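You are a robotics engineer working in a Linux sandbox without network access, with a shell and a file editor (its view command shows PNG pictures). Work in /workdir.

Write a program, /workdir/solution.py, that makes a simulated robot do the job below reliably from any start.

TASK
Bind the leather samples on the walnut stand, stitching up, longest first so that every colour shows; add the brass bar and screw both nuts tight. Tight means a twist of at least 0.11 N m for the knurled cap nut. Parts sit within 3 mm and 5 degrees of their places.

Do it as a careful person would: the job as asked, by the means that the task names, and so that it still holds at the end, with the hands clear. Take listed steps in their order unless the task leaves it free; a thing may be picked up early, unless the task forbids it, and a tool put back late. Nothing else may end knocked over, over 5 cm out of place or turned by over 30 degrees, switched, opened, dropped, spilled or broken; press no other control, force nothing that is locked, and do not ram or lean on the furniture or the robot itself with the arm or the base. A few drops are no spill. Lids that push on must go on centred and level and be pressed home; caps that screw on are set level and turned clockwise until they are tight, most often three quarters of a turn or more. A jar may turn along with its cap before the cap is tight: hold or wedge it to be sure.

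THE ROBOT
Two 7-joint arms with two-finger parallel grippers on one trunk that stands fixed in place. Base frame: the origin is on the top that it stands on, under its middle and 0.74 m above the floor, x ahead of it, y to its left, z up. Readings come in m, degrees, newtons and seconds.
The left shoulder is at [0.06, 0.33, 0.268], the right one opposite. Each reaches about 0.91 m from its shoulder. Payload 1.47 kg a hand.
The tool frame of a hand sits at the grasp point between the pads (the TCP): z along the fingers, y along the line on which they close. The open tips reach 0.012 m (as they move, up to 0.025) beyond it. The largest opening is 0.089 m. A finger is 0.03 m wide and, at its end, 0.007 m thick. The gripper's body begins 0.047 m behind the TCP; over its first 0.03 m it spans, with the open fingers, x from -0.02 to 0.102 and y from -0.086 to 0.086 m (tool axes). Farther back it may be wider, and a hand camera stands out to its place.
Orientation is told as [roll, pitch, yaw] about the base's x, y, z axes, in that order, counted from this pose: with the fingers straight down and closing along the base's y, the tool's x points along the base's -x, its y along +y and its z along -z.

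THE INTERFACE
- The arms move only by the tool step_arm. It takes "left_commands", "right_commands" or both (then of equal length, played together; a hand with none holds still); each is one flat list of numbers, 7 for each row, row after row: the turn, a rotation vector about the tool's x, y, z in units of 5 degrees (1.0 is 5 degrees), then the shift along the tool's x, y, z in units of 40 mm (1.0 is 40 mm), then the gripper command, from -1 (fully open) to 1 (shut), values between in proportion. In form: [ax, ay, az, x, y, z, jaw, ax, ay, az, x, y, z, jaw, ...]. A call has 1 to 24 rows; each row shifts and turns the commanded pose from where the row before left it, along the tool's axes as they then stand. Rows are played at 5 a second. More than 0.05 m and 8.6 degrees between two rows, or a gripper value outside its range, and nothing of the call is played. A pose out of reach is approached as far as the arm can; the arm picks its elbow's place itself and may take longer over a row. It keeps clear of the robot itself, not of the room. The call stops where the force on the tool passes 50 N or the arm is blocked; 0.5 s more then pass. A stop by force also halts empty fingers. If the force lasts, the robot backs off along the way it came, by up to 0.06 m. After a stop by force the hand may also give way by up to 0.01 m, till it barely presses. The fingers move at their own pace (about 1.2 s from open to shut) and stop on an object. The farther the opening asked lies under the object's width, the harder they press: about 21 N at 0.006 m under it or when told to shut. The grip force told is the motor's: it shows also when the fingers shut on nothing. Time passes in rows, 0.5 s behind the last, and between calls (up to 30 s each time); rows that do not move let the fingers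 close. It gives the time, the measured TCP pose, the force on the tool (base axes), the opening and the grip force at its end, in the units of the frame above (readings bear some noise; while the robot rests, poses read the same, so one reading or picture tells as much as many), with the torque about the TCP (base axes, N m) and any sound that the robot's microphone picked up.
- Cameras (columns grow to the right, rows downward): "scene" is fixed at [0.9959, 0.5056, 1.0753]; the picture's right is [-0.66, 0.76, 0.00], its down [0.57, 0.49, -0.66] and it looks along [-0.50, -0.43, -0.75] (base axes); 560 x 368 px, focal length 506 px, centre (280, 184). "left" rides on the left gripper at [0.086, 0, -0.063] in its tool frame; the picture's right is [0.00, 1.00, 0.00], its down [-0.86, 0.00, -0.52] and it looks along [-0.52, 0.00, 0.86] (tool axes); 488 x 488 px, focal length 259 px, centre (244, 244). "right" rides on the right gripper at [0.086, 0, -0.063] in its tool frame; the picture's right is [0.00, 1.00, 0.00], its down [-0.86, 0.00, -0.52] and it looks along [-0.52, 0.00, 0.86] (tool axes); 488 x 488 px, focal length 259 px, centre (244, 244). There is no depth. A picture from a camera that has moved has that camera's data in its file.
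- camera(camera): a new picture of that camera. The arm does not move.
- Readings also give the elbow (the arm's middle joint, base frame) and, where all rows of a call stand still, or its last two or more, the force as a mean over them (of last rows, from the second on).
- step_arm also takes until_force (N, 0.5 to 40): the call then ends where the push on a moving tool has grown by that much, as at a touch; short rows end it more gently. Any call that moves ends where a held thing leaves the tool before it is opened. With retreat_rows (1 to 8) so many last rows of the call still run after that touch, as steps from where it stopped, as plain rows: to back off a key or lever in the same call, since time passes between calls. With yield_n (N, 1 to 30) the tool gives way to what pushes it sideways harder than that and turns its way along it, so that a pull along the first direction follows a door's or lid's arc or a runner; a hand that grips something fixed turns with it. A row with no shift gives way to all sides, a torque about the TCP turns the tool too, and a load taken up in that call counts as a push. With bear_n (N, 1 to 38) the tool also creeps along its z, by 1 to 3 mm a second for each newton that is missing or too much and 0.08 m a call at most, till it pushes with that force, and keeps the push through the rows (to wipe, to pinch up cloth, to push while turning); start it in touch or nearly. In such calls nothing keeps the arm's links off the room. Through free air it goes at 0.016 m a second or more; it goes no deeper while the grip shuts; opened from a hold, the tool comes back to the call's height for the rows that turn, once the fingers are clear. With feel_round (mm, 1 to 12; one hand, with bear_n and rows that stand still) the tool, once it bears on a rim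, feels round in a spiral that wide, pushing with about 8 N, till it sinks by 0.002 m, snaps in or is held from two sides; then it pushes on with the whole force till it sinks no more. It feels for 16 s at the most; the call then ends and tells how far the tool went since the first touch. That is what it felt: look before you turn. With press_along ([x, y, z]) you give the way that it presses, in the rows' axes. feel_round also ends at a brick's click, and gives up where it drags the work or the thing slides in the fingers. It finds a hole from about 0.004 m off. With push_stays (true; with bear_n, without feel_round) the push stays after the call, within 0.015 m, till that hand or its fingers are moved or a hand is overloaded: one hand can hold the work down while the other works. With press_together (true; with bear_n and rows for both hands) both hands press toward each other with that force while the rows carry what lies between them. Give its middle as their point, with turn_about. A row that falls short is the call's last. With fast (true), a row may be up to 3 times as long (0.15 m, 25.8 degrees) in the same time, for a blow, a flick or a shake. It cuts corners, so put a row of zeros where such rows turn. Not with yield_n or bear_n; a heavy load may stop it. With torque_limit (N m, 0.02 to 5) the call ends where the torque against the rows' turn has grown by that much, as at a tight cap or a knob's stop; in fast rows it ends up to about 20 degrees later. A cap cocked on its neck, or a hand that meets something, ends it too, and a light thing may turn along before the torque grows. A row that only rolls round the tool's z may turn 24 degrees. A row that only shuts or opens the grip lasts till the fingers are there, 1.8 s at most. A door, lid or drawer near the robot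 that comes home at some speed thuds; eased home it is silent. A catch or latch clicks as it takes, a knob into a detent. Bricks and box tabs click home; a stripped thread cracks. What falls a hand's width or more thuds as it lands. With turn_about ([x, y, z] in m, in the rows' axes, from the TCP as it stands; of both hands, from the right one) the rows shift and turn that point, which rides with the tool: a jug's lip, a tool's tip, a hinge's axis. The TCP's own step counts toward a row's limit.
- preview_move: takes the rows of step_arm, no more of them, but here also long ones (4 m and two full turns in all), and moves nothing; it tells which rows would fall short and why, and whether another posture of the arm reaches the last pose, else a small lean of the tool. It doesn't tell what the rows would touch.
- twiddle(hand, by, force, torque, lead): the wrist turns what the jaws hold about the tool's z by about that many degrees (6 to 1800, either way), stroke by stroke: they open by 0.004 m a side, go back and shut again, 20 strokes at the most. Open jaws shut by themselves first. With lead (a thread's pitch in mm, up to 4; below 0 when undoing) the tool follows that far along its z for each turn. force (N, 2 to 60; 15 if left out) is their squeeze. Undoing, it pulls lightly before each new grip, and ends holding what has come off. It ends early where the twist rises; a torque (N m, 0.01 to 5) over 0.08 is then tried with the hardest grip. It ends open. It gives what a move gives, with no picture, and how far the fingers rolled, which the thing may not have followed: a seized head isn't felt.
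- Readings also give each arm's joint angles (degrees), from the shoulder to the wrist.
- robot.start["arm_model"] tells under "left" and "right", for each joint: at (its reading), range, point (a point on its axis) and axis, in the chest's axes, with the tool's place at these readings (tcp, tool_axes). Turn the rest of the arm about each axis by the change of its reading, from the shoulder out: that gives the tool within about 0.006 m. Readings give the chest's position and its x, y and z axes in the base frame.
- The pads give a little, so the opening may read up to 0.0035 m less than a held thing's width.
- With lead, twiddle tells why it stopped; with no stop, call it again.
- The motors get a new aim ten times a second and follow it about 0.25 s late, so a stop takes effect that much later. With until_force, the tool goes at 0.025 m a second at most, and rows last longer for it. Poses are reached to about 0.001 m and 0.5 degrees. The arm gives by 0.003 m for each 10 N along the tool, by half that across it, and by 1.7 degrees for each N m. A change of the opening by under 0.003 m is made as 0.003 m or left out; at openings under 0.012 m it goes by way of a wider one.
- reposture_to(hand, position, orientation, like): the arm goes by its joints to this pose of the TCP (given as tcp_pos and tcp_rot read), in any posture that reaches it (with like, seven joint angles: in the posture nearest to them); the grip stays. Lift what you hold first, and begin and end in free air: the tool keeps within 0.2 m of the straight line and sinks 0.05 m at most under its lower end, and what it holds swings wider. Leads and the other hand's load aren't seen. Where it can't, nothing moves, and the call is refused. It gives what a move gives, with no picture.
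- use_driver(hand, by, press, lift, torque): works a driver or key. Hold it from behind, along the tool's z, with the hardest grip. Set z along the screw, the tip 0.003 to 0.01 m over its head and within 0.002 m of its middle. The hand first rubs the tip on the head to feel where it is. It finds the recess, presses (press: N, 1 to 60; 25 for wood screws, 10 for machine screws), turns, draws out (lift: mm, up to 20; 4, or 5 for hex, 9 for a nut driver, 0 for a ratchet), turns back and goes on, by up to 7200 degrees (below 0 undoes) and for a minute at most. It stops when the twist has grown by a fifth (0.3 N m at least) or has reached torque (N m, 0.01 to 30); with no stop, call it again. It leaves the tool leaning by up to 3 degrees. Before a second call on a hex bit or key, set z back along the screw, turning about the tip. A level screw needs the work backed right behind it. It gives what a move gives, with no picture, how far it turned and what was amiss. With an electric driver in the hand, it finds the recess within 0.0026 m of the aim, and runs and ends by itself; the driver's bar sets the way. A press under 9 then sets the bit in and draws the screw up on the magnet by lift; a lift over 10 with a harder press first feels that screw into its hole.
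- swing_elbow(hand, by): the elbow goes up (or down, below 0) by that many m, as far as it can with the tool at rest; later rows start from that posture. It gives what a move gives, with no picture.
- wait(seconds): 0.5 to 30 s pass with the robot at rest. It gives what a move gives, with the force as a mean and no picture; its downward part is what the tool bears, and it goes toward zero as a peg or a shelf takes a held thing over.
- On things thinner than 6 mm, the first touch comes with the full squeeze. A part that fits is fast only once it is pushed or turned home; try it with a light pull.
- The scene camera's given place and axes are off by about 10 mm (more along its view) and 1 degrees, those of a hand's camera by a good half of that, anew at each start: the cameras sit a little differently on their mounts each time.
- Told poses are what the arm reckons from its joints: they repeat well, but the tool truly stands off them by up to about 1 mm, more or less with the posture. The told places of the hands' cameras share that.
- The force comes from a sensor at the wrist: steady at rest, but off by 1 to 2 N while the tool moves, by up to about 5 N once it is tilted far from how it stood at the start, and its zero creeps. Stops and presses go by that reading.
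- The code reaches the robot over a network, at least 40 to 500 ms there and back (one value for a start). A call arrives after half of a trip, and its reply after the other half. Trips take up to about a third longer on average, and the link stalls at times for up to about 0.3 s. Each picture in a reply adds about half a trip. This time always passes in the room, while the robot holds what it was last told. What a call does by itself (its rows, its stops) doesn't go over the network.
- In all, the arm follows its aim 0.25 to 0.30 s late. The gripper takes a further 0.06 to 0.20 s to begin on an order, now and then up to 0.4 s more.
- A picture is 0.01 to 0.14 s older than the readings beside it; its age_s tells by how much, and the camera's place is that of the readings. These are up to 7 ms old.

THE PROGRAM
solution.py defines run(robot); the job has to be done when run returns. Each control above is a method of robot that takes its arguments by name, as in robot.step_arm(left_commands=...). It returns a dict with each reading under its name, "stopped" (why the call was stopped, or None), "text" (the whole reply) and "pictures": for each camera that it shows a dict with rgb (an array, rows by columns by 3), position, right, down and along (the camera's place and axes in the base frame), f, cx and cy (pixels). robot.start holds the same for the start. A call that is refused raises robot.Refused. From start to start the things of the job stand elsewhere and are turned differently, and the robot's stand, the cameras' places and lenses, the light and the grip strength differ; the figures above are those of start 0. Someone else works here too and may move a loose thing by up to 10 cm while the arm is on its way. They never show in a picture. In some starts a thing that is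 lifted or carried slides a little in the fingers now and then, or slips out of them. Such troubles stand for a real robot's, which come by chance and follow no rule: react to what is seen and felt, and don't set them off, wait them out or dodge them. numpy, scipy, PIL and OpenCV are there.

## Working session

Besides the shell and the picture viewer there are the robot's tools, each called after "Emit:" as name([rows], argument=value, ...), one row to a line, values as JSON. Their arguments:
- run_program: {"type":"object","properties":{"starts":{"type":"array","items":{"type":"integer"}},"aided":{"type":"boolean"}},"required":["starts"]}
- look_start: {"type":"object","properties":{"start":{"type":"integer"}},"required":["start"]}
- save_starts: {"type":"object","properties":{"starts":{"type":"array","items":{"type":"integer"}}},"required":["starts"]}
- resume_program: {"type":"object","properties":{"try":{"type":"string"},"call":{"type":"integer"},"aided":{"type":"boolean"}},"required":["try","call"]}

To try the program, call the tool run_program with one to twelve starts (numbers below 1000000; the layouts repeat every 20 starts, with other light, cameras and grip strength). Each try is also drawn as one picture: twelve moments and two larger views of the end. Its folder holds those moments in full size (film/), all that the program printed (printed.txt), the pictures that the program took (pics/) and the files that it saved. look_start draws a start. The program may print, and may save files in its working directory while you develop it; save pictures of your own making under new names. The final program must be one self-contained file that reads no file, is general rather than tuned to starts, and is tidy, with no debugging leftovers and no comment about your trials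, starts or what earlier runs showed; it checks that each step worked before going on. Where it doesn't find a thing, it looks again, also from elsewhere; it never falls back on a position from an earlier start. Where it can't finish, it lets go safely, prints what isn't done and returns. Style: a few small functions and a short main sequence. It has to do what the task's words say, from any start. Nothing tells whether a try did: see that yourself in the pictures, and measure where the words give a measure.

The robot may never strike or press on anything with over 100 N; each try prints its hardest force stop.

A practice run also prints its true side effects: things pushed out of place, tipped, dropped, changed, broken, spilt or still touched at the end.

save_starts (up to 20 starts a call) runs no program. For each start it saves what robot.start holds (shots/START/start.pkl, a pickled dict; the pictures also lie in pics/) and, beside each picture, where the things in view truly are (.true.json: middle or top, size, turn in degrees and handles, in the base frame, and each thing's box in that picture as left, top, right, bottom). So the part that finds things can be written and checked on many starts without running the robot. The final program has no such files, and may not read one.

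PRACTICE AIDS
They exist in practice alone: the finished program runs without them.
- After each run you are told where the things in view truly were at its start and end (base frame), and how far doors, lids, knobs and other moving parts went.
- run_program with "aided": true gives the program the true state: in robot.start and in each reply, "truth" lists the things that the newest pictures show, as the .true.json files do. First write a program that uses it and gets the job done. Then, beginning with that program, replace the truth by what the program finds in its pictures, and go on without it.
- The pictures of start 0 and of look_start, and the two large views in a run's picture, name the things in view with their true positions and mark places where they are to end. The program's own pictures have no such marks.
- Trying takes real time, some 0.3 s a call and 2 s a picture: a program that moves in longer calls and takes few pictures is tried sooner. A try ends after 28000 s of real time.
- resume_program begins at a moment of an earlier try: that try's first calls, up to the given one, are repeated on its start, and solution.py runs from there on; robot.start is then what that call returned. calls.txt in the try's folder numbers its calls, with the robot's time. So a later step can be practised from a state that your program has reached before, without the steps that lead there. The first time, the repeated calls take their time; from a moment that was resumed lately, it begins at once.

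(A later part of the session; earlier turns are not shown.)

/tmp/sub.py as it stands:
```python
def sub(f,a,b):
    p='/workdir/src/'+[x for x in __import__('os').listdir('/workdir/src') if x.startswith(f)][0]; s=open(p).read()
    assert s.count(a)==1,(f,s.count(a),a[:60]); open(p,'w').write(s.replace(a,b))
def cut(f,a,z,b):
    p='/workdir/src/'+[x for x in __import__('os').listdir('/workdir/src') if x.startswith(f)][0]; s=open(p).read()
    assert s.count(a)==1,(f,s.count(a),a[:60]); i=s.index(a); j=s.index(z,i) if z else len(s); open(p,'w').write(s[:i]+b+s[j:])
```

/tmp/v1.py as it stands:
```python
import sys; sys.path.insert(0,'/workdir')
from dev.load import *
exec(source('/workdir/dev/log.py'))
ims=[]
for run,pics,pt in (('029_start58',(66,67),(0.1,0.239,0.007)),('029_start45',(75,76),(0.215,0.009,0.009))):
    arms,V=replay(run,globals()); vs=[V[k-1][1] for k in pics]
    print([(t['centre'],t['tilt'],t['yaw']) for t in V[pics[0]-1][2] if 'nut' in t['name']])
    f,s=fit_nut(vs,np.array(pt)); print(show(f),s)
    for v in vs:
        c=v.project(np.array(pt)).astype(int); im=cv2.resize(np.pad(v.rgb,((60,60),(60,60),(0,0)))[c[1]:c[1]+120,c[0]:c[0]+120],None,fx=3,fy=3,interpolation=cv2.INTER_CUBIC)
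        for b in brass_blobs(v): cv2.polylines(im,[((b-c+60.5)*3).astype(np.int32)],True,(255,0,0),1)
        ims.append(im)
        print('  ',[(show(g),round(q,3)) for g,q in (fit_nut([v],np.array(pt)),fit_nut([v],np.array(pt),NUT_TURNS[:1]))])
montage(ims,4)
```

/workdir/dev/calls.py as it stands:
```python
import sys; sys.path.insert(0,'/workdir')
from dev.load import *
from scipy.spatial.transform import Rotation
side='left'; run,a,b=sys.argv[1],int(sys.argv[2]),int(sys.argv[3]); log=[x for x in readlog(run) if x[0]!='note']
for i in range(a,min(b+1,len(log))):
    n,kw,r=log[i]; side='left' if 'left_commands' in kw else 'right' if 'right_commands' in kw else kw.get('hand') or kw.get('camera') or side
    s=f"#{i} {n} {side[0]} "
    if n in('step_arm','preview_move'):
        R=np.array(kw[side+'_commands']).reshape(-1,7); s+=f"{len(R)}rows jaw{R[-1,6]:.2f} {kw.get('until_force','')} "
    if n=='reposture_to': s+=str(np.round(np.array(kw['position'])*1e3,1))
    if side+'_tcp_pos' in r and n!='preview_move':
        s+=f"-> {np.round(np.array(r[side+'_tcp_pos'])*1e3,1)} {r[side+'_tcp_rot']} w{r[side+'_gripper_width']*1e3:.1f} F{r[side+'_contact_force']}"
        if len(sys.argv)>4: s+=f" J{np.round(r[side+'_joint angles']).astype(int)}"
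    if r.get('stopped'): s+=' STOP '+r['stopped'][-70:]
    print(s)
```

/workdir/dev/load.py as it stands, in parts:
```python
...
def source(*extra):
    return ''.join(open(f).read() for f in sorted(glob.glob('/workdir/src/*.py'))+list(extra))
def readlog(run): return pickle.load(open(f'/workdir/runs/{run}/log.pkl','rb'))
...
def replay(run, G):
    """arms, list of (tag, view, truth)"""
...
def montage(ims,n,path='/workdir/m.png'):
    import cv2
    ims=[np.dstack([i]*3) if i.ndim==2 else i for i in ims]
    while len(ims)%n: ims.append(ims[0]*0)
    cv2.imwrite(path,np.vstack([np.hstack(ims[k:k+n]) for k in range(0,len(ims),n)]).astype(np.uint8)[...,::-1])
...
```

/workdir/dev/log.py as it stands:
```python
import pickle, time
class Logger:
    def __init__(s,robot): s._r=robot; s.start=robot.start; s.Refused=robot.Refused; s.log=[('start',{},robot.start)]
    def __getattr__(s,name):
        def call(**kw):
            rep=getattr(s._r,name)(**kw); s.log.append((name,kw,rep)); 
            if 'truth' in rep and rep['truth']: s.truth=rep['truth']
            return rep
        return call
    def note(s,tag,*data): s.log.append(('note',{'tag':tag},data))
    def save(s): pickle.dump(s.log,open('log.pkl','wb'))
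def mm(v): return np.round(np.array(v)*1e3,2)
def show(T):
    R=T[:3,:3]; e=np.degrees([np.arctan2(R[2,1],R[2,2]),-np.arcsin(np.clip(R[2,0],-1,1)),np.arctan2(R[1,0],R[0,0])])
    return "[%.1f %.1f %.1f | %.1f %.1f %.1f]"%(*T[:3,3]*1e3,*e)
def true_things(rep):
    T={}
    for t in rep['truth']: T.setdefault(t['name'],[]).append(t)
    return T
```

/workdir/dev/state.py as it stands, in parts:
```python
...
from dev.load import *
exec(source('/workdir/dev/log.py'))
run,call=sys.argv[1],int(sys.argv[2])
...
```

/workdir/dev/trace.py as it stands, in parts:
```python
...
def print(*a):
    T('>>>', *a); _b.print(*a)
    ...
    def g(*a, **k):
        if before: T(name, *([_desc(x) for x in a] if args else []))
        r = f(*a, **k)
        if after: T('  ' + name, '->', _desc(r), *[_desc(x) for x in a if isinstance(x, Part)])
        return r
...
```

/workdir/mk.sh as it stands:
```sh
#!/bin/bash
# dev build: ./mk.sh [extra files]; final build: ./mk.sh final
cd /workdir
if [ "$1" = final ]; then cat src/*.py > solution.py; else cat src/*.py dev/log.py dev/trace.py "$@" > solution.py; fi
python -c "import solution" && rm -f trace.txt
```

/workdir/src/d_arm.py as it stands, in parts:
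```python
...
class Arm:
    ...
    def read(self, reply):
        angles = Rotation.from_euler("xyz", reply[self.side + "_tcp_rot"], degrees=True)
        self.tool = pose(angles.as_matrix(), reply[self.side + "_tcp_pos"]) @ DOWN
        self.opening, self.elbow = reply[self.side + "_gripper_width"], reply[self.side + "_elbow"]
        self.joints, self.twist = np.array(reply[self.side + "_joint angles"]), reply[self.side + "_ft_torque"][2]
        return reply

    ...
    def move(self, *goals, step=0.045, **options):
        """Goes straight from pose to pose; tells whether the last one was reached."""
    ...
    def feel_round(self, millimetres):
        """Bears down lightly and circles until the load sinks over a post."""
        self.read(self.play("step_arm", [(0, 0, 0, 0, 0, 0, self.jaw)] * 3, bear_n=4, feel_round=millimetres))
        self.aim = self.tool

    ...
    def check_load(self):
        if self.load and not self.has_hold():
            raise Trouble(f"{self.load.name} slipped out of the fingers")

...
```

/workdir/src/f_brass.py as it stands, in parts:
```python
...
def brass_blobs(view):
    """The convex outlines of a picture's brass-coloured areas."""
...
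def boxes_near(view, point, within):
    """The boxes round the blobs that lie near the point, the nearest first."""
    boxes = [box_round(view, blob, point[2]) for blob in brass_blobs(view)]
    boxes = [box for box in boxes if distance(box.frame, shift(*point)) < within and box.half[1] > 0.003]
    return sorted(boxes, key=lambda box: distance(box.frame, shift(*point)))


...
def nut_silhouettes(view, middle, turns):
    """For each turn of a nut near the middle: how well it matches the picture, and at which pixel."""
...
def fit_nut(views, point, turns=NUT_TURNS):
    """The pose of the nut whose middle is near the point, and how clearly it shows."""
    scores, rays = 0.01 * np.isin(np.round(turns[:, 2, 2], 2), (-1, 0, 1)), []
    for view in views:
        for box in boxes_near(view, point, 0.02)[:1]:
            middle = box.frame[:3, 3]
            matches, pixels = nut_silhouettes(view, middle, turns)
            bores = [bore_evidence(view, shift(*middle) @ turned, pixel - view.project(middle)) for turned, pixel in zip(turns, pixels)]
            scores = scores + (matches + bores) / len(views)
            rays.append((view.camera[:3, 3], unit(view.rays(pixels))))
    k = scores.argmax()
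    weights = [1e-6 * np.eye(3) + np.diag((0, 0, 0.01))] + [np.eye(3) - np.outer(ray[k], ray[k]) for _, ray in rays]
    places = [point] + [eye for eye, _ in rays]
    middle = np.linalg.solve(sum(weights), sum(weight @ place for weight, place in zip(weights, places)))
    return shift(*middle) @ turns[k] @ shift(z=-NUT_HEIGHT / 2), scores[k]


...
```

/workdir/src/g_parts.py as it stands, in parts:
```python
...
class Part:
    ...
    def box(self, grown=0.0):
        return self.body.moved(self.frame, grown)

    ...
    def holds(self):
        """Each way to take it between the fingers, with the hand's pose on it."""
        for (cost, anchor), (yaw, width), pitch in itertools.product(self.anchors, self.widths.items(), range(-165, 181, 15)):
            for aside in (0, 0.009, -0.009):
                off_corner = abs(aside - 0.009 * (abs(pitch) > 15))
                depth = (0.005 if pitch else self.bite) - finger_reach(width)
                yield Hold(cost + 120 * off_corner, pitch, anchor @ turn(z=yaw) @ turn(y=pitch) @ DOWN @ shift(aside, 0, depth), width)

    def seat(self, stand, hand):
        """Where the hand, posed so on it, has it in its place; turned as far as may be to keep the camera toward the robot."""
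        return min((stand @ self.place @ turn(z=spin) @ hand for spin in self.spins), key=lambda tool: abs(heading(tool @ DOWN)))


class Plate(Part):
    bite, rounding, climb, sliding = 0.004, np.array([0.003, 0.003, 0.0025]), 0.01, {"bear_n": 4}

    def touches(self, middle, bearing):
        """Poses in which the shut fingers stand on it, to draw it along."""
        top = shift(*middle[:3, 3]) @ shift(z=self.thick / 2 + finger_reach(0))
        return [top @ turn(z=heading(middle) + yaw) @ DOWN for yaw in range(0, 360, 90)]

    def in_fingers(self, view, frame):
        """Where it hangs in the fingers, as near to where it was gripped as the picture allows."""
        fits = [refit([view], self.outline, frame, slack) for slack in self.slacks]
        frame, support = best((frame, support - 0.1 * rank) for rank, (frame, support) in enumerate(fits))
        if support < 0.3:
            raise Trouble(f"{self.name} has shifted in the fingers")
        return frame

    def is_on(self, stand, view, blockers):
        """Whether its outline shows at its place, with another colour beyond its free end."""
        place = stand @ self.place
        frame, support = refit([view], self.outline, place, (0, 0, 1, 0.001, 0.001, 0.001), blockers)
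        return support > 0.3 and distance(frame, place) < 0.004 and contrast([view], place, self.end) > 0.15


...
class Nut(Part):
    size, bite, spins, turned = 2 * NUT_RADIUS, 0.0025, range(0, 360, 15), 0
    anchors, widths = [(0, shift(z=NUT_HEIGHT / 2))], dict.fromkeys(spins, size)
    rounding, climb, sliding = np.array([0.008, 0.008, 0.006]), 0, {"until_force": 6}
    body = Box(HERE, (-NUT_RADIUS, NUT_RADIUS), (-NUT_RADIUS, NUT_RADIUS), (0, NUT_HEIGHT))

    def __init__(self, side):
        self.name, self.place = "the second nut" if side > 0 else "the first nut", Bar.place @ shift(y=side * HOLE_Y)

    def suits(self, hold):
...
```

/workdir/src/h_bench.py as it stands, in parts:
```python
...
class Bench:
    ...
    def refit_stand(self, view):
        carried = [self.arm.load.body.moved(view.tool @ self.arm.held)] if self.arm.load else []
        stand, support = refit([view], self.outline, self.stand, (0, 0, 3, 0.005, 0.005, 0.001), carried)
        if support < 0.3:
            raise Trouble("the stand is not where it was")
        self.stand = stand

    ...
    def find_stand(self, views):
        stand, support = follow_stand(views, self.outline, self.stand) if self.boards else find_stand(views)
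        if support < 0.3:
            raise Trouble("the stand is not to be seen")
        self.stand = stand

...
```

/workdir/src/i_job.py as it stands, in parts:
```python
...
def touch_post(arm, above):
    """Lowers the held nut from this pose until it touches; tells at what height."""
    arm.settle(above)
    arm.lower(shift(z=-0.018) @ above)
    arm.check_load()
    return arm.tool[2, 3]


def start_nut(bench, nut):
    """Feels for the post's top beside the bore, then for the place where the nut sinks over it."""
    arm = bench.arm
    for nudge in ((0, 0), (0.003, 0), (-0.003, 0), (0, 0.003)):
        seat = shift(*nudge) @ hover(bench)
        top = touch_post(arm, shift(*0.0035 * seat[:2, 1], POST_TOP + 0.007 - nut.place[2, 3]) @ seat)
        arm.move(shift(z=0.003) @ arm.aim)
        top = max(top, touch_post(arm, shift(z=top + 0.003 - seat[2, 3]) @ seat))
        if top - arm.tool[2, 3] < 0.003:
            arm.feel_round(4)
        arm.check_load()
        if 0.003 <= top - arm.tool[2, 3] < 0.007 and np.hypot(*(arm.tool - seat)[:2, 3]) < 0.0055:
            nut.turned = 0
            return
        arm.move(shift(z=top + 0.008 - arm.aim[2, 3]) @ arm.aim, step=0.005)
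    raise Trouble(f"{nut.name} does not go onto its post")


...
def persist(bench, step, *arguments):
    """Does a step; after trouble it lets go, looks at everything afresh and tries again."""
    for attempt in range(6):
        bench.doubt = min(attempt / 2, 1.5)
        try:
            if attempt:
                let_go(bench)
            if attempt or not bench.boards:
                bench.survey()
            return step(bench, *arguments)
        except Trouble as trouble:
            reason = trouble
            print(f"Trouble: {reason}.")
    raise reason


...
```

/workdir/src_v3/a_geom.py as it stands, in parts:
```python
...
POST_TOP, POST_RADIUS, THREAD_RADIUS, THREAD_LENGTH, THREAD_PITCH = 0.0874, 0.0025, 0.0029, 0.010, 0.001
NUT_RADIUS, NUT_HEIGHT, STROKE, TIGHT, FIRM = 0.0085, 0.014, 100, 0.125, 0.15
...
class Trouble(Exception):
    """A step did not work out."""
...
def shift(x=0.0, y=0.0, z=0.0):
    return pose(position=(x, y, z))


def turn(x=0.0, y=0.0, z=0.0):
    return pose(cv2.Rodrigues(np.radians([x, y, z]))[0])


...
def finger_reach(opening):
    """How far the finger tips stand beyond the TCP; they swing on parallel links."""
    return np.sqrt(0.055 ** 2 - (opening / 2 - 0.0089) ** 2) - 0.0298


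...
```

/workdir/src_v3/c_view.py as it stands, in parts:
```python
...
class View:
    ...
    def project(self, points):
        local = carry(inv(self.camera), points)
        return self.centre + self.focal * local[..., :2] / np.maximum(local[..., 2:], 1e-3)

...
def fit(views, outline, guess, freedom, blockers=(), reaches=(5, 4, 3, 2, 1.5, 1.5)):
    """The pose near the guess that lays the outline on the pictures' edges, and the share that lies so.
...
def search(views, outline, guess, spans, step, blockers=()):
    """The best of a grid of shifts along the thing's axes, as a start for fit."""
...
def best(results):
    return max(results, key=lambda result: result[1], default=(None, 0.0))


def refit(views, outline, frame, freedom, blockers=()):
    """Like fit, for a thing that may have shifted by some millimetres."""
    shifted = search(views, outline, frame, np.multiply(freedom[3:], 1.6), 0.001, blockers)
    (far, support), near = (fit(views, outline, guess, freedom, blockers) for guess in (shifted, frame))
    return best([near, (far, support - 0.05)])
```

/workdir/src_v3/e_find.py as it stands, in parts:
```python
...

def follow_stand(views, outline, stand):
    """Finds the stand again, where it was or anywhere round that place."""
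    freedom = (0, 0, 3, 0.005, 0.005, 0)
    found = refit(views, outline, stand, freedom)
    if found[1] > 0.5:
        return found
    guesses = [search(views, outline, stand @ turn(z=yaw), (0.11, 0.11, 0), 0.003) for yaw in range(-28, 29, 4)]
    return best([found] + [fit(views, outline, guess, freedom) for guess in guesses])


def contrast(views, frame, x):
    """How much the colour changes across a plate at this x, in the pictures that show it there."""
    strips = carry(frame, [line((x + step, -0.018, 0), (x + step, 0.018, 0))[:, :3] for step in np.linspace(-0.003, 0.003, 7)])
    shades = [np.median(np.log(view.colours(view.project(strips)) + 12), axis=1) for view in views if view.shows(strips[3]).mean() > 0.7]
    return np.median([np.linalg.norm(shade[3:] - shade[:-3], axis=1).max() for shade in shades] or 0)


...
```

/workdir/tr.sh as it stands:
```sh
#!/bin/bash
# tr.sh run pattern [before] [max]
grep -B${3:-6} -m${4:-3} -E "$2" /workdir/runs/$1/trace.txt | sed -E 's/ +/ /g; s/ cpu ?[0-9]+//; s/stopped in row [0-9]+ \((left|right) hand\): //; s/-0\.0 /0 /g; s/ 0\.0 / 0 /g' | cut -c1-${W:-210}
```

```bash
cd /workdir; cat > /tmp/v2.py <<'EOF'
import sys; sys.path.insert(0,'/workdir')
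from dev.load import *
exec(source('/workdir/dev/log.py'))
run=sys.argv[1]; idx=[int(a) for a in sys.argv[3:]]; pt=np.array(eval(sys.argv[2]))
log=readlog(run); num={}; k=-1
for i,x in enumerate(log):
    if x[0]!='note': k+=1; num[i]=k
arms,V=replay(run,globals()); ims=[]
for tag,v,truth in V:
    if num[v.index] in idx:
        if truth: print(num[v.index],[(t['centre'],t['tilt'],t['yaw']) for t in truth if 'nut' in t['name']])
        c=v.project(pt).astype(int); R=90; im=cv2.resize(np.pad(v.rgb,((R,R),(R,R),(0,0)))[c[1]:c[1]+2*R,c[0]:c[0]+2*R],None,fx=2,fy=2,interpolation=cv2.INTER_CUBIC)
        for b in brass_blobs(v): cv2.polylines(im,[((b-c+R+.5)*2).astype(np.int32)],True,(255,0,0),1)
        ims.append(im)
montage(ims,min(4,len(ims)))
EOF
python /tmp/v2.py 029_start42 0.225,0.033,0.075 713 720 778 784; W=150 ./tr.sh 029_start42 'pick_up -> True the second' 8 1 | grep -v picture; sed -n 60,115p src/c_view.py
```

```text
713 [([0.256, 0.047, 0.044], 0, 96.0), ([0.224, 0.03, 0.076], 0, -123.0), ([0.194, 0.022, 0.084], 0, 82.0)]
720 [([0.256, 0.047, 0.044], 0, 96.0), ([0.224, 0.03, 0.076], 0, -123.0), ([0.194, 0.022, 0.084], 0, 82.0)]
778 [([0.256, 0.047, 0.044], 0, 96.0), ([0.224, 0.03, 0.076], 0, -123.0), ([0.194, 0.022, 0.084], 0, 82.0)]
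784 [([0.256, 0.047, 0.044], 0, 96.0), ([0.224, 0.03, 0.076], 0, -123.0), ([0.194, 0.022, 0.084], 0, 82.0)]
[1410.0 #991] look_round -> [2]
[1410.0 #991] fit_nut -> ([224.8 29.7 70.3 | 0 0 0.0], 0.447)
[1410.0 #991] locate -> None the second nut @[224.8 29.7 67.3 | 0 0 0.0]
[1410.0 #991] choose 0 -> left NONE
[1410.0 #992] choose 14 -> left 1.37 [233.5 27.3 97.0 | 180.0 0 165.0]
[1417.8 #997] fit_nut -> ([224.7 29.7 70.2 | 0 0 0.0], 0.443)
[1417.8 #997] fit_nut -> ([226.4 29.2 67.3 | 0 0 0.0], 0.429)
[1422.9 #1000] pick_up -> True the second nut
    """For each edge point: how it moves with the pose, where the edge truly is, and how clearly."""
    points, pixels, normals = view.edges_of(outline, frame, blockers)
    if not len(points):
        return np.zeros((0, 8))
    steps, slopes = view.slopes(pixels, normals, reach)
    peak = 1 + (slopes * np.exp(-0.4 * (steps / reach) ** 2))[:, 1:-1].argmax(1)
    before, at, after = (slopes[np.arange(len(peak)), peak + k] for k in (-1, 0, 1))
    offset = steps[peak] + np.clip(0.25 * (before - after) / np.minimum(before - 2 * at + after, -1e-6), -0.5, 0.5)
    clarity = np.clip((at - 3) / 12, 0, 1) * (at >= np.maximum(before, after))
    moved = np.stack([view.project(carry(frame, points + 1e-5 * axis)) - pixels for axis in np.eye(3)], 2)
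    by_shift = (moved * normals[:, :, None]).sum(1) / 1e-5
    return np.c_[np.radians(np.cross(points, by_shift)), by_shift, offset, clarity]


def fit(views, outline, guess, freedom, blockers=(), reaches=(5, 4, 3, 2, 1.5, 1.5)):
    """The pose near the guess that lays the outline on the pictures' edges, and the share that lies so.

    freedom tells how far the guess may be off: three turns and three shifts in the thing's axes."""
    frame, stiffness = guess, 1 / np.maximum(freedom, 1e-7) ** 2
    for reach in reaches:
        table = np.vstack([edge_equations(view, outline, frame, reach, blockers) for view in views])
        if len(table) < 12:
            return guess, 0.0
        rates, offsets, clarity = table[:, :6], table[:, 6], table[:, 7]
        so_far, step = np.r_[turn_between(guess, frame), (inv(guess) @ frame)[:3, 3]], np.zeros(6)
        for _ in range(6):
            weighted = rates.T * (clarity / (1 + ((offsets - rates @ step) / (0.25 * reach)) ** 2))
            step = np.linalg.solve(weighted @ rates + np.diag(stiffness), weighted @ offsets - stiffness * so_far)
        frame = frame @ shift(*step[3:]) @ turn(*step[:3])
    return frame, np.mean((abs(offsets - rates @ step) < 0.8) & (clarity > 0.15))


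def search(views, outline, guess, spans, step, blockers=()):
    """The best of a grid of shifts along the thing's axes, as a start for fit."""
    shifts = np.array(list(itertools.product(*[step * np.arange(-round(span / step), round(span / step) + 1) for span in spans])))
    score = np.zeros(len(shifts))
    for view in views:
        points, _, normals = view.edges_of(outline, guess, blockers)
        if len(points):
            pixels = view.project(carry(guess, points + shifts[:, None]))
            change = np.linalg.norm(view.colours(pixels + 1.5 * normals) - view.colours(pixels - 1.5 * normals), axis=2)
            score += np.sqrt(change).sum(1)
    return guess @ shift(*shifts[score.argmax()])


def best(results):
    return max(results, key=lambda result: result[1], default=(None, 0.0))


def refit(views, outline, frame, freedom, blockers=()):
    """Like fit, for a thing that may have shifted by some millimetres."""
    shifted = search(views, outline, frame, np.multiply(freedom[3:], 1.6), 0.001, blockers)
    (far, support), near = (fit(views, outline, guess, freedom, blockers) for guess in (shifted, frame))
    return best([near, (far, support - 0.05)])
```

View /workdir/m.png

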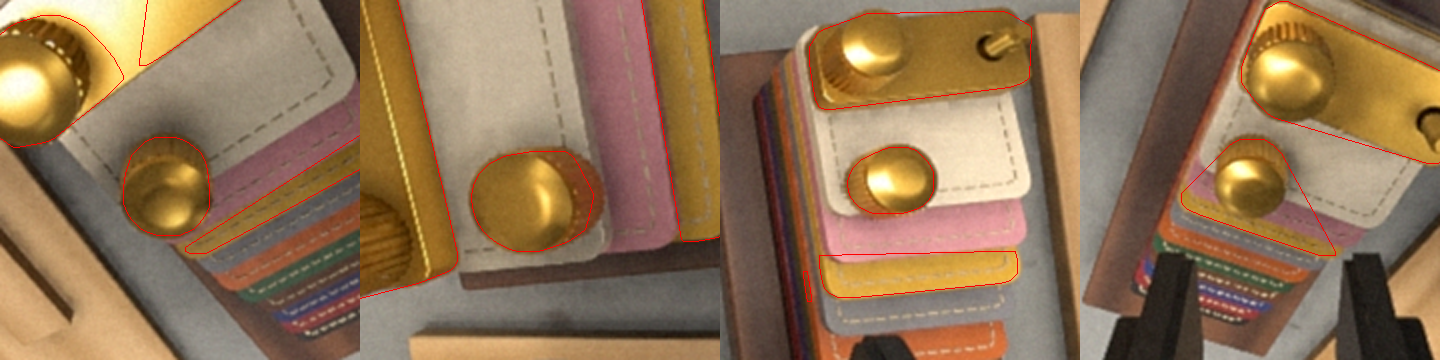

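```bash
cd /workdir; python - <<'EOF'
import glob,re,numpy as np
for f in sorted(glob.glob('runs/029*/trace.txt')):
    L=open(f).read().split('\n'); S=[];Z=[]
    for i,l in enumerate(L):
        if 'hover ->' in l:
            m=re.search(r'\(\[(\S+) (\S+) (\S+) .*\], ([\d.]+)\)',L[i-1]); S.append(float(m.group(4))); Z.append(float(m.group(3)))
    print(f[9:16],' '.join('%d'%(100*s) for s in S),'| z',min(Z),max(Z))
    t=[float(l.split('->')[1]) for l in L if 'touch_post' in l]
    fr=[re.findall(r'\[(\S+) (\S+) (\S+) \|',l) for l in L if 'feel_round' in l]
    print('     ',t,[tuple(np.round(np.array(b,float)-np.array(a,float),1).tolist()) for a,b in fr])
EOF
```

```text
start40 68 63 57 66 64 72 68 65 63 70 66 66 85 70 60 67 | z -1.0 0.6
      [0.117, 0.113, 0.118, 0.114] []
start41 58 61 61 59 60 65 73 65 72 78 75 | z -0.2 0.3
      [] []
start42 55 56 61 65 68 67 75 77 72 84 79 68 39 44 51 62 66 | z -1.5 2.7
      [0.121, 0.119, 0.109, 0.102, 0.109, 0.102, 0.107, 0.102, 0.117, 0.116, 0.117, 0.113] [(0.1, -0.2, -18.1), (-5.8, -5.3, -4.1), (-1.2, 1.0, -3.7)]
start43 62 59 60 59 55 66 69 74 75 77 69 61 63 | z -0.7 0.9
      [0.117, 0.117, 0.117, 0.113] [(-0.6, -0.4, -18.0), (-1.0, 1.5, -4.0)]
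start44 56 57 60 63 73 73 74 76 71 84 73 73 | z -0.3 0.4
      [0.117, 0.113] [(0.5, 0.1, -17.9)]
start45 64 63 58 51 64 66 76 76 75 71 82 74 72 | z -1.8 0.4
      [0.118, 0.117] [(-0.8, 0.5, -4.4)]
start46 70 69 68 63 71 69 77 54 72 84 85 81 65 53 | z -0.4 0.3
      [0.117, 0.113, 0.118, 0.117] [(1.2, -0.6, -18.7), (-0.2, 0.8, -3.8)]
start47 59 64 60 68 66 63 66 66 62 66 66 70 74 | z 0.5 1.1
      [0.118, 0.113] []
start51 61 68 66 68 63 65 70 67 70 83 79 63 39 | z -0.4 0.2
      [0.117, 0.116, 0.117, 0.113] [(0.7, 0.2, -18.0), (-0.9, 0.3, -3.3)]
start53 71 63 65 80 58 63 75 82 76 83 84 76 69 | z -0.2 0.4
      [0.117, 0.113, 0.117, 0.113] []
start55 69 61 66 61 63 66 75 77 74 76 81 89 74 67 | z -0.3 0.3
      [0.117, 0.113, 0.117, 0.116] [(-0.5, 0.3, -3.5)]
start58 66 64 64 71 66 78 78 80 81 76 89 66 | z -0.1 0.3
      [0.117, 0.116] [(1.3, -0.4, -17.4), (0.0, -0.5, -4.0)]
```

```bash
cd /workdir; cat > /tmp/e5.py <<'EOF'
exec(open('/tmp/sub.py').read())
cut('e_','def follow_stand(','def contrast(','''def follow_stand(views, outline, stand, span, blockers=()):
    """Finds the stand again, where it was or anywhere within the span of that place."""
    stand, freedom = shift(z=-stand[2, 3]) @ stand, (0, 0, 3, 0.005, 0.005, 0.001)
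    found = refit(views, outline, stand, freedom, blockers)
    if found[1] > 0.55:
        return found
    guesses = [search(views, outline, stand @ turn(z=yaw), (span, span, 0), span / 36, blockers) for yaw in span * np.linspace(-250, 250, 15)]
    frame, support = best(fit(views, outline, guess, freedom, blockers) for guess in guesses)
    return best([found, (frame, support - 0.04)])


''')
sub('h_','refit([view], self.outline, self.stand, (0, 0, 3, 0.005, 0.005, 0.001), carried)','follow_stand([view], self.outline, self.stand, 0.03, carried)')
sub('h_','follow_stand(views, self.outline, self.stand) if','follow_stand(views, self.outline, self.stand, 0.11) if')
cut('f_','''        for box in boxes_near(view, point, 0.02)[:1]:''','''            bores = ''','''        middles = [box.frame[:3, 3] for box in boxes_near(view, point, 0.02)[:1]] + [point]
        matches, pixels, middle = max(((*nut_silhouettes(view, middle, turns), middle) for middle in middles), key=lambda fit: fit[0].max())
        if matches.max() > 0.2:
''')
cut('i_','''        top = touch_post(arm, shift(*0.0035''','''            nut.turned = 0''','''        post = seat[2, 3] + POST_TOP - nut.place[2, 3]
        top = touch_post(arm, shift(*0.0035 * seat[:2, 1], post + 0.007 - seat[2, 3]) @ seat)
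        arm.move(shift(z=0.003) @ arm.aim)
        top = max(top, touch_post(arm, shift(z=top + 0.003 - seat[2, 3]) @ seat))
        if top < post - 0.006:
            raise Trouble("the post is not where it seemed")
        if top - arm.tool[2, 3] < 0.003:
            arm.feel_round(4)
        arm.check_load()
        if 0.003 <= top - arm.tool[2, 3] < 0.007 and np.hypot(*(arm.tool - seat)[:2, 3]) < 0.009:
''')
EOF
python /tmp/e5.py; ./mk.sh; python /tmp/v1.py; for s in 43 45 46 47; do echo == $s; W=130 ./tr.sh 029_start$s 'nut slipped' 40 5 | grep -E 'slipped|pick_up|put_down|choose [0-9]+ -> [a-z]+ [0-9].*\[.*\[|hover|start_nut' ; done
```

```text
[([0.244, 0.049, 0.044], 0, 95.0), ([0.18, 0.026, 0.084], 0, 77.0), ([0.1, 0.239, 0.007], 0, -146.0)]
[100.3 239.5 1.1 | 0.0 -0.0 0.0] 0.5383661186695099
   [('[100.2 240.1 0.0 | 0.0 -0.0 0.0]', np.float64(0.536)), ('[100.2 240.1 0.0 | 0.0 -0.0 0.0]', np.float64(0.536))]
   [('[99.7 239.4 0.0 | 0.0 -0.0 0.0]', np.float64(0.541)), ('[99.7 239.4 0.0 | 0.0 -0.0 0.0]', np.float64(0.541))]
[([0.278, 0.062, 0.044], 0, 88.0), ([0.213, 0.047, 0.084], 0, 120.0), ([0.215, 0.009, 0.009], 90, 76.0)]
[208.5 11.5 9.0 | 0.0 90.0 -10.0] 0.28457618713378907
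   [('[208.5 11.5 9.0 | 0.0 90.0 -10.0]', np.float64(0.559)), ('[214.2 11.2 2.0 | 0.0 -0.0 0.0]', np.float64(0.432))]
   [('[215.0 9.0 2.0 | 0.0 -0.0 0.0]', np.float64(0.01)), ('[215.0 9.0 2.0 | 0.0 -0.0 0.0]', np.float64(0.01))]
== 43
[ 607.8 #411] choose 6 -> left 0.00 [314.9 320.9 31.6 | -180.0 0 37.1] [179.1 57.9 91.8 | -180.0 0 177.9]
[ 617.3 #418] pick_up -> True the bar
[ 628.6 #424] hover -> [179.8 57.8 91.4 | -179.9 -0.1 178.0]
[ 674.1 #456] pick_up -> True the first nut
[ 674.1 #456] put_down .
[ 684.9 #460] >>> Trouble: the first nut slipped out of the fingers.
== 45
[ 947.7 #585] pick_up -> True the second nut
[ 947.7 #585] put_down .
[ 973.5 #604] choose 48 -> right 0.00 [322.4 -92.9 38.2 | 180.0 0 -165.0] [322.4 -92.9 38.2 | 180.0 0 105.0] [217.7 82.8 104.4 | 1
[ 993.5 #616] pick_up -> True the second nut
[ 993.5 #616] start_nut . the second nut
[ 996.7 #618] >>> Trouble: the second nut slipped out of the fingers.
== 46
[ 646.0 #438] pick_up -> True the bar
[ 656.4 #444] hover -> [155.4 66.1 92.7 | 180.0 0 179.4]
[ 737.4 #484] pick_up -> False the first nut @[293.4 362.9 10.4 | 0 90.0 90.0]
[ 751.5 #493] pick_up -> True the first nut
[ 751.5 #493] put_down .
[ 763.3 #497] >>> Trouble: the first nut slipped out of the fingers.
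[1327.9 #809] pick_up -> True the second nut
[1327.9 #809] put_down .
[1363.9 #833] pick_up -> False the second nut @[335.2 -83.8 8.5 | 0 0 0.0]
[1363.9 #834] choose 48 -> right 0.00 [335.2 -83.8 38.2 | 180.0 0 60.0] [335.2 -83.8 38.2 | 180.0 0 -30.0] [164.2 83.9 106.0 | 180
[1384.5 #846] pick_up -> True the second nut
[1384.5 #846] start_nut . the second nut
[1386.0 #847] >>> Trouble: the second nut slipped out of the fingers.
== 47
[ 622.8 #430] choose 6 -> right 0.00 [316.2 -69.5 31.6 | 180.0 0 91.5] [167.8 69.1 92.5 | 180.0 0 -179.3]
[ 634.0 #437] pick_up -> True the bar
[ 640.7 #442] hover -> [168.2 68.8 92.1 | -180.0 -2.5 179.9]
[ 680.1 #475] pick_up -> True the first nut
[ 680.1 #475] put_down .
[ 688.5 #479] >>> Trouble: the first nut slipped out of the fingers.
[ 858.1 #589] pick_up -> False the first nut @[348.9 -81.4 18.0 | 0 90.0 30.0]
[ 874.9 #599] pick_up -> True the first nut
[ 874.9 #599] put_down .
[ 907.7 #618] choose 48 -> left 0.00 [393.9 323.0 38.2 | 180.0 0 -60.0] [393.9 323.0 38.2 | 180.0 0 -150.0] [167.3 53.1 106.5 | 18
[ 926.9 #630] pick_up -> True the first nut
[ 926.9 #630] start_nut . the first nut
[ 929.7 #632] >>> Trouble: the first nut slipped out of the fingers.
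[1040.2 #705] pick_up -> True the first nut
[1040.2 #705] put_down .
[1044.6 #707] >>> Trouble: the first nut slipped out of the fingers.
[1150.2 #777] pick_up -> True the first nut
[1150.2 #777] put_down .
[1158.5 #780] >>> Trouble: the first nut slipped out of the fingers.
```

```bash
cd /workdir; python - <<'EOF'
import glob,re,numpy as np
for f in sorted(glob.glob('runs/029*/trace.txt')+glob.glob('runs/021*/trace.txt')):
    out=''
    for l in open(f):
        if 'pick_up -> True' in l: out+=' '+('s' if 'sample' in l else 'b' if 'bar' in l else 'n')
        if 'slipped' in l and '>>>' in l: out+='!'
        if 'shifted in' in l and '>>>' in l: out+='~'
    print(f[5:16],out)
EOF
```

```text
021_start0/  s
021_start10  s s s s s s s s s s s b b n n n n
021_start11  s s s s s s s s s s s b b n n
021_start12  s s s s s s s s s s b b n n
021_start14  s s! s s s s s s s s b b n
021_start15  s s s s s s s s s s s b n n
021_start16  s s s s s s s s s s b n n n
021_start17  s s s s s s s s s s b n n n
021_start19  s s s s s s s s s s b! b n n n n
021_start3/  s s s s s s s s s s s b n n n n
021_start8/  s s s s s s s s s s s! b! b b n! n n n n
021_start9/  s s s s!
029_start40  s s s s s s s s s s b b n n n n
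029_start41  s s s s s s s s s s b n
029_start42  s s s s s s s s s s b b n n n n
029_start43  s s s s s s s! s s s s b n! n n n n n n
029_start44  s s s s s s s s s s s b n n n
029_start45  s s s s! s s s s s s b n n n!
029_start46  s! s s s s s s s s s s b n! n n n n! n
029_start47  s s s s s s s s s s s b b n! n n n n! n! n! n n
029_start51  s s s s s s s s s s b b n n n
029_start53  s s s s s s s s s s s b b n n n
029_start55  s s s s s s s s s s s b n n
029_start58  s s s s s s s s s s b n n
```

```bash
cd /workdir; python - <<'EOF'
import glob,re,numpy as np
for s in (43,45,46,47,40):
    L=open(f'runs/029_start{s}/trace.txt').read().split('\n'); out=[]; k=None
    for i,l in enumerate(L):
        m=re.search(r'pick_up -> True sample (\d+)',l)
        if m: k=int(m.group(1))
        if 'True the bar' in l: k=None
        if 'hover ->' in l and k:
            sz=float(re.search(r'\(\[(\S+) (\S+) (\S+) ',L[i-1]).group(3)); g=re.search(r'hover -> \[(\S+) (\S+) (\S+) \| (\S+) (\S+)',l)
            out.append('%d:%.1f/%.0f'%(k,float(g.group(3))-sz-18.3-5*k-15.6,float(g.group(5))))
    print(s,' '.join(out))
EOF
python dev/calls.py 029_start47 473 479 | cut -c1-170;  python dev/calls.py 029_start47 628 632| cut -c1-170; python dev/calls.py 029_start47 704 707| cut -c1-170; python dev/calls.py 029_start47 776 780| cut -c1-170;  python dev/calls.py 029_start46 845 847| cut -c1-170
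```

```text
43 1:0.1/0 2:0.4/0 3:-0.4/0 4:0.3/-0 5:-0.2/0 6:0.4/0 7:-0.6/-1 8:-0.5/-0 9:-1.0/-1 10:-0.5/-0
45 1:0.5/-0 2:0.4/0 3:1.6/-0 3:1.5/0 4:3.7/-0 5:0.6/0 6:-0.5/-0 7:-0.3/-0 8:-0.2/-0 9:-0.8/-0 10:0.7/-0
46 1:2.6/0 2:0.4/-0 3:0.1/-0 4:3.9/0 5:-0.0/-0 6:-0.2/-0 7:0.4/-0 8:-0.3/-0 8:-0.2/0 9:-0.4/-1 10:-0.4/-0
47 1:0.3/0 2:-0.2/0 3:-0.6/1 4:0.1/-0 5:0.4/0 6:-0.4/0 7:-0.7/0 8:-0.9/1 9:-1.0/0 9:-0.9/-1 10:0.2/-0
40 1:-0.1/-0 2:0.8/-0 3:-0.0/0 4:0.6/-0 5:-0.0/0 6:-1.1/-0 7:-1.1/-1 8:-0.8/0 8:-0.6/0 8:-0.9/0 8:-0.5/-0 9:-0.7/-1 10:-0.3/-0
#473 step_arm r 2rows jaw0.34  -> [269.2 307.3  66.1] [-0.2, 0.1, -90.1] w29.2 F[0.0, -0.7, 0.3]
#474 step_arm r 3rows jaw0.34 6 -> [269.1 307.9  35.2] [-0.2, 0.0, -90.1] w29.2 F[-0.1, -0.7, 0.2]
#475 step_arm r 1rows jaw0.82  -> [269.1 307.9  35.5] [-0.2, 0.1, -90.1] w17.2 F[-0.1, -0.7, 0.3]
#476 preview_move r 15rows jaw0.82  
#477 step_arm r 2rows jaw0.82  -> [269.2 307.5  63.9] [0.0, -0.2, -90.1] w17.2 F[-0.3, -0.4, 0.0]
#478 step_arm r 13rows jaw0.82  -> [279.4 -43.6  58.9] [0.4, 59.8, -28.1] w16.8 F[-0.5, -0.7, 0.1]
#479 step_arm r 1rows jaw0.82  -> [279.2 -43.9  56.3] [0.5, 60.0, -27.9] w8.4 F[-0.4, -0.7, 0.3] STOP e held thing left the tool; the commanded pose is now the measured o
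#628 step_arm l 14rows jaw0.34  -> [393.3 323.2  68.5] [-0.1, -0.2, 29.9] w29.2 F[-0.5, -0.8, 0.2]
#629 step_arm l 3rows jaw0.34 6 -> [393.1 322.6  38. ] [-0.1, -0.2, 29.9] w29.2 F[-0.3, -0.9, 0.4]
#630 step_arm l 1rows jaw0.82  -> [393.2 322.5  38.1] [-0.1, -0.2, 29.9] w17.2 F[-0.4, -1.1, 0.3]
#631 step_arm l 1rows jaw0.82  -> [393.  322.5  57.9] [-0.1, -0.2, 29.9] w17.2 F[-0.7, -1.1, -0.1]
#632 step_arm l 24rows jaw0.82  -> [373.3 235.5  66.2] [0.0, -0.4, 22.8] w8.4 F[-0.4, -0.9, 0.1] STOP e held thing left the tool; the commanded pose is now the measured o
#704 step_arm l 3rows jaw0.34 6 -> [385.  291.8  38. ] [-0.1, 0.1, 80.1] w29.2 F[-0.1, -0.8, 0.2]
#705 step_arm l 1rows jaw0.82  -> [384.8 291.9  38. ] [-0.1, 0.1, 80.1] w17.2 F[-0.2, -1.0, 0.3]
#706 preview_move l 21rows jaw0.82  
#707 step_arm l 2rows jaw0.82  -> [385.1 292.1  64.5] [-0.2, 0.1, 80.1] w12.8 F[-0.2, -1.0, -0.1]
#776 step_arm l 3rows jaw0.34 6 -> [377.7 323.6  35.3] [0.0, 0.0, 29.8] w29.6 F[0.6, -1.4, -0.5]
#777 step_arm l 1rows jaw0.82  -> [377.4 323.3  35.1] [0.0, 0.0, 30.0] w17.2 F[0.3, -1.3, 0.0]
#778 preview_move l 14rows jaw0.82  
#779 step_arm l 1rows jaw0.82  -> [378.  323.9  55.5] [0.0, 0.0, 30.0] w17.2 F[0.0, -1.2, -0.4]
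#780 step_arm l 24rows jaw0.82  -> [374.1  73.8  68.5] [16.0, 34.5, -1.6] w7.1 F[0.1, -1.3, -0.2] STOP e held thing left the tool; the commanded pose is now the measured 
#845 step_arm r 3rows jaw0.34 6 -> [334.9 -83.1  37.9] [0.2, 0.0, 150.2] w29.2 F[-0.2, -0.8, -0.7]
#846 step_arm r 1rows jaw0.82  -> [335.2 -83.2  37.9] [0.2, 0.0, 150.2] w17.2 F[-0.3, -0.8, -0.3]
#847 step_arm r 2rows jaw0.82  -> [335.4 -83.2  65.1] [0.2, 0.0, 150.2] w8.8 F[-0.4, -1.2, -0.9] STOP e held thing left the tool; the commanded pose is now the measured o
```

```bash
cd /workdir; cat > /tmp/e6.py <<'EOF'
exec(open('/tmp/sub.py').read())
sub('g_','depth = (0.005 if pitch else self.bite) - finger_reach(width)','depth = self.bites[pitch != 0] - finger_reach(width)')
sub('g_','    bite, rounding, climb, sliding = 0.004, np.array','    bites, rounding, climb, sliding = (0.004, 0.005), np.array')
sub('g_','size, bite, spins, turned = 2 * NUT_RADIUS, 0.0025,','size, bites, spins, turned = 2 * NUT_RADIUS, (0.005, 0.0065),')
sub('i_','''    for attempt in range(6):
        bench.doubt''','''    for attempt in range(10):
        bench.doubt''')
EOF
python /tmp/e6.py; ./mk.sh
```

```text
(no output)
```

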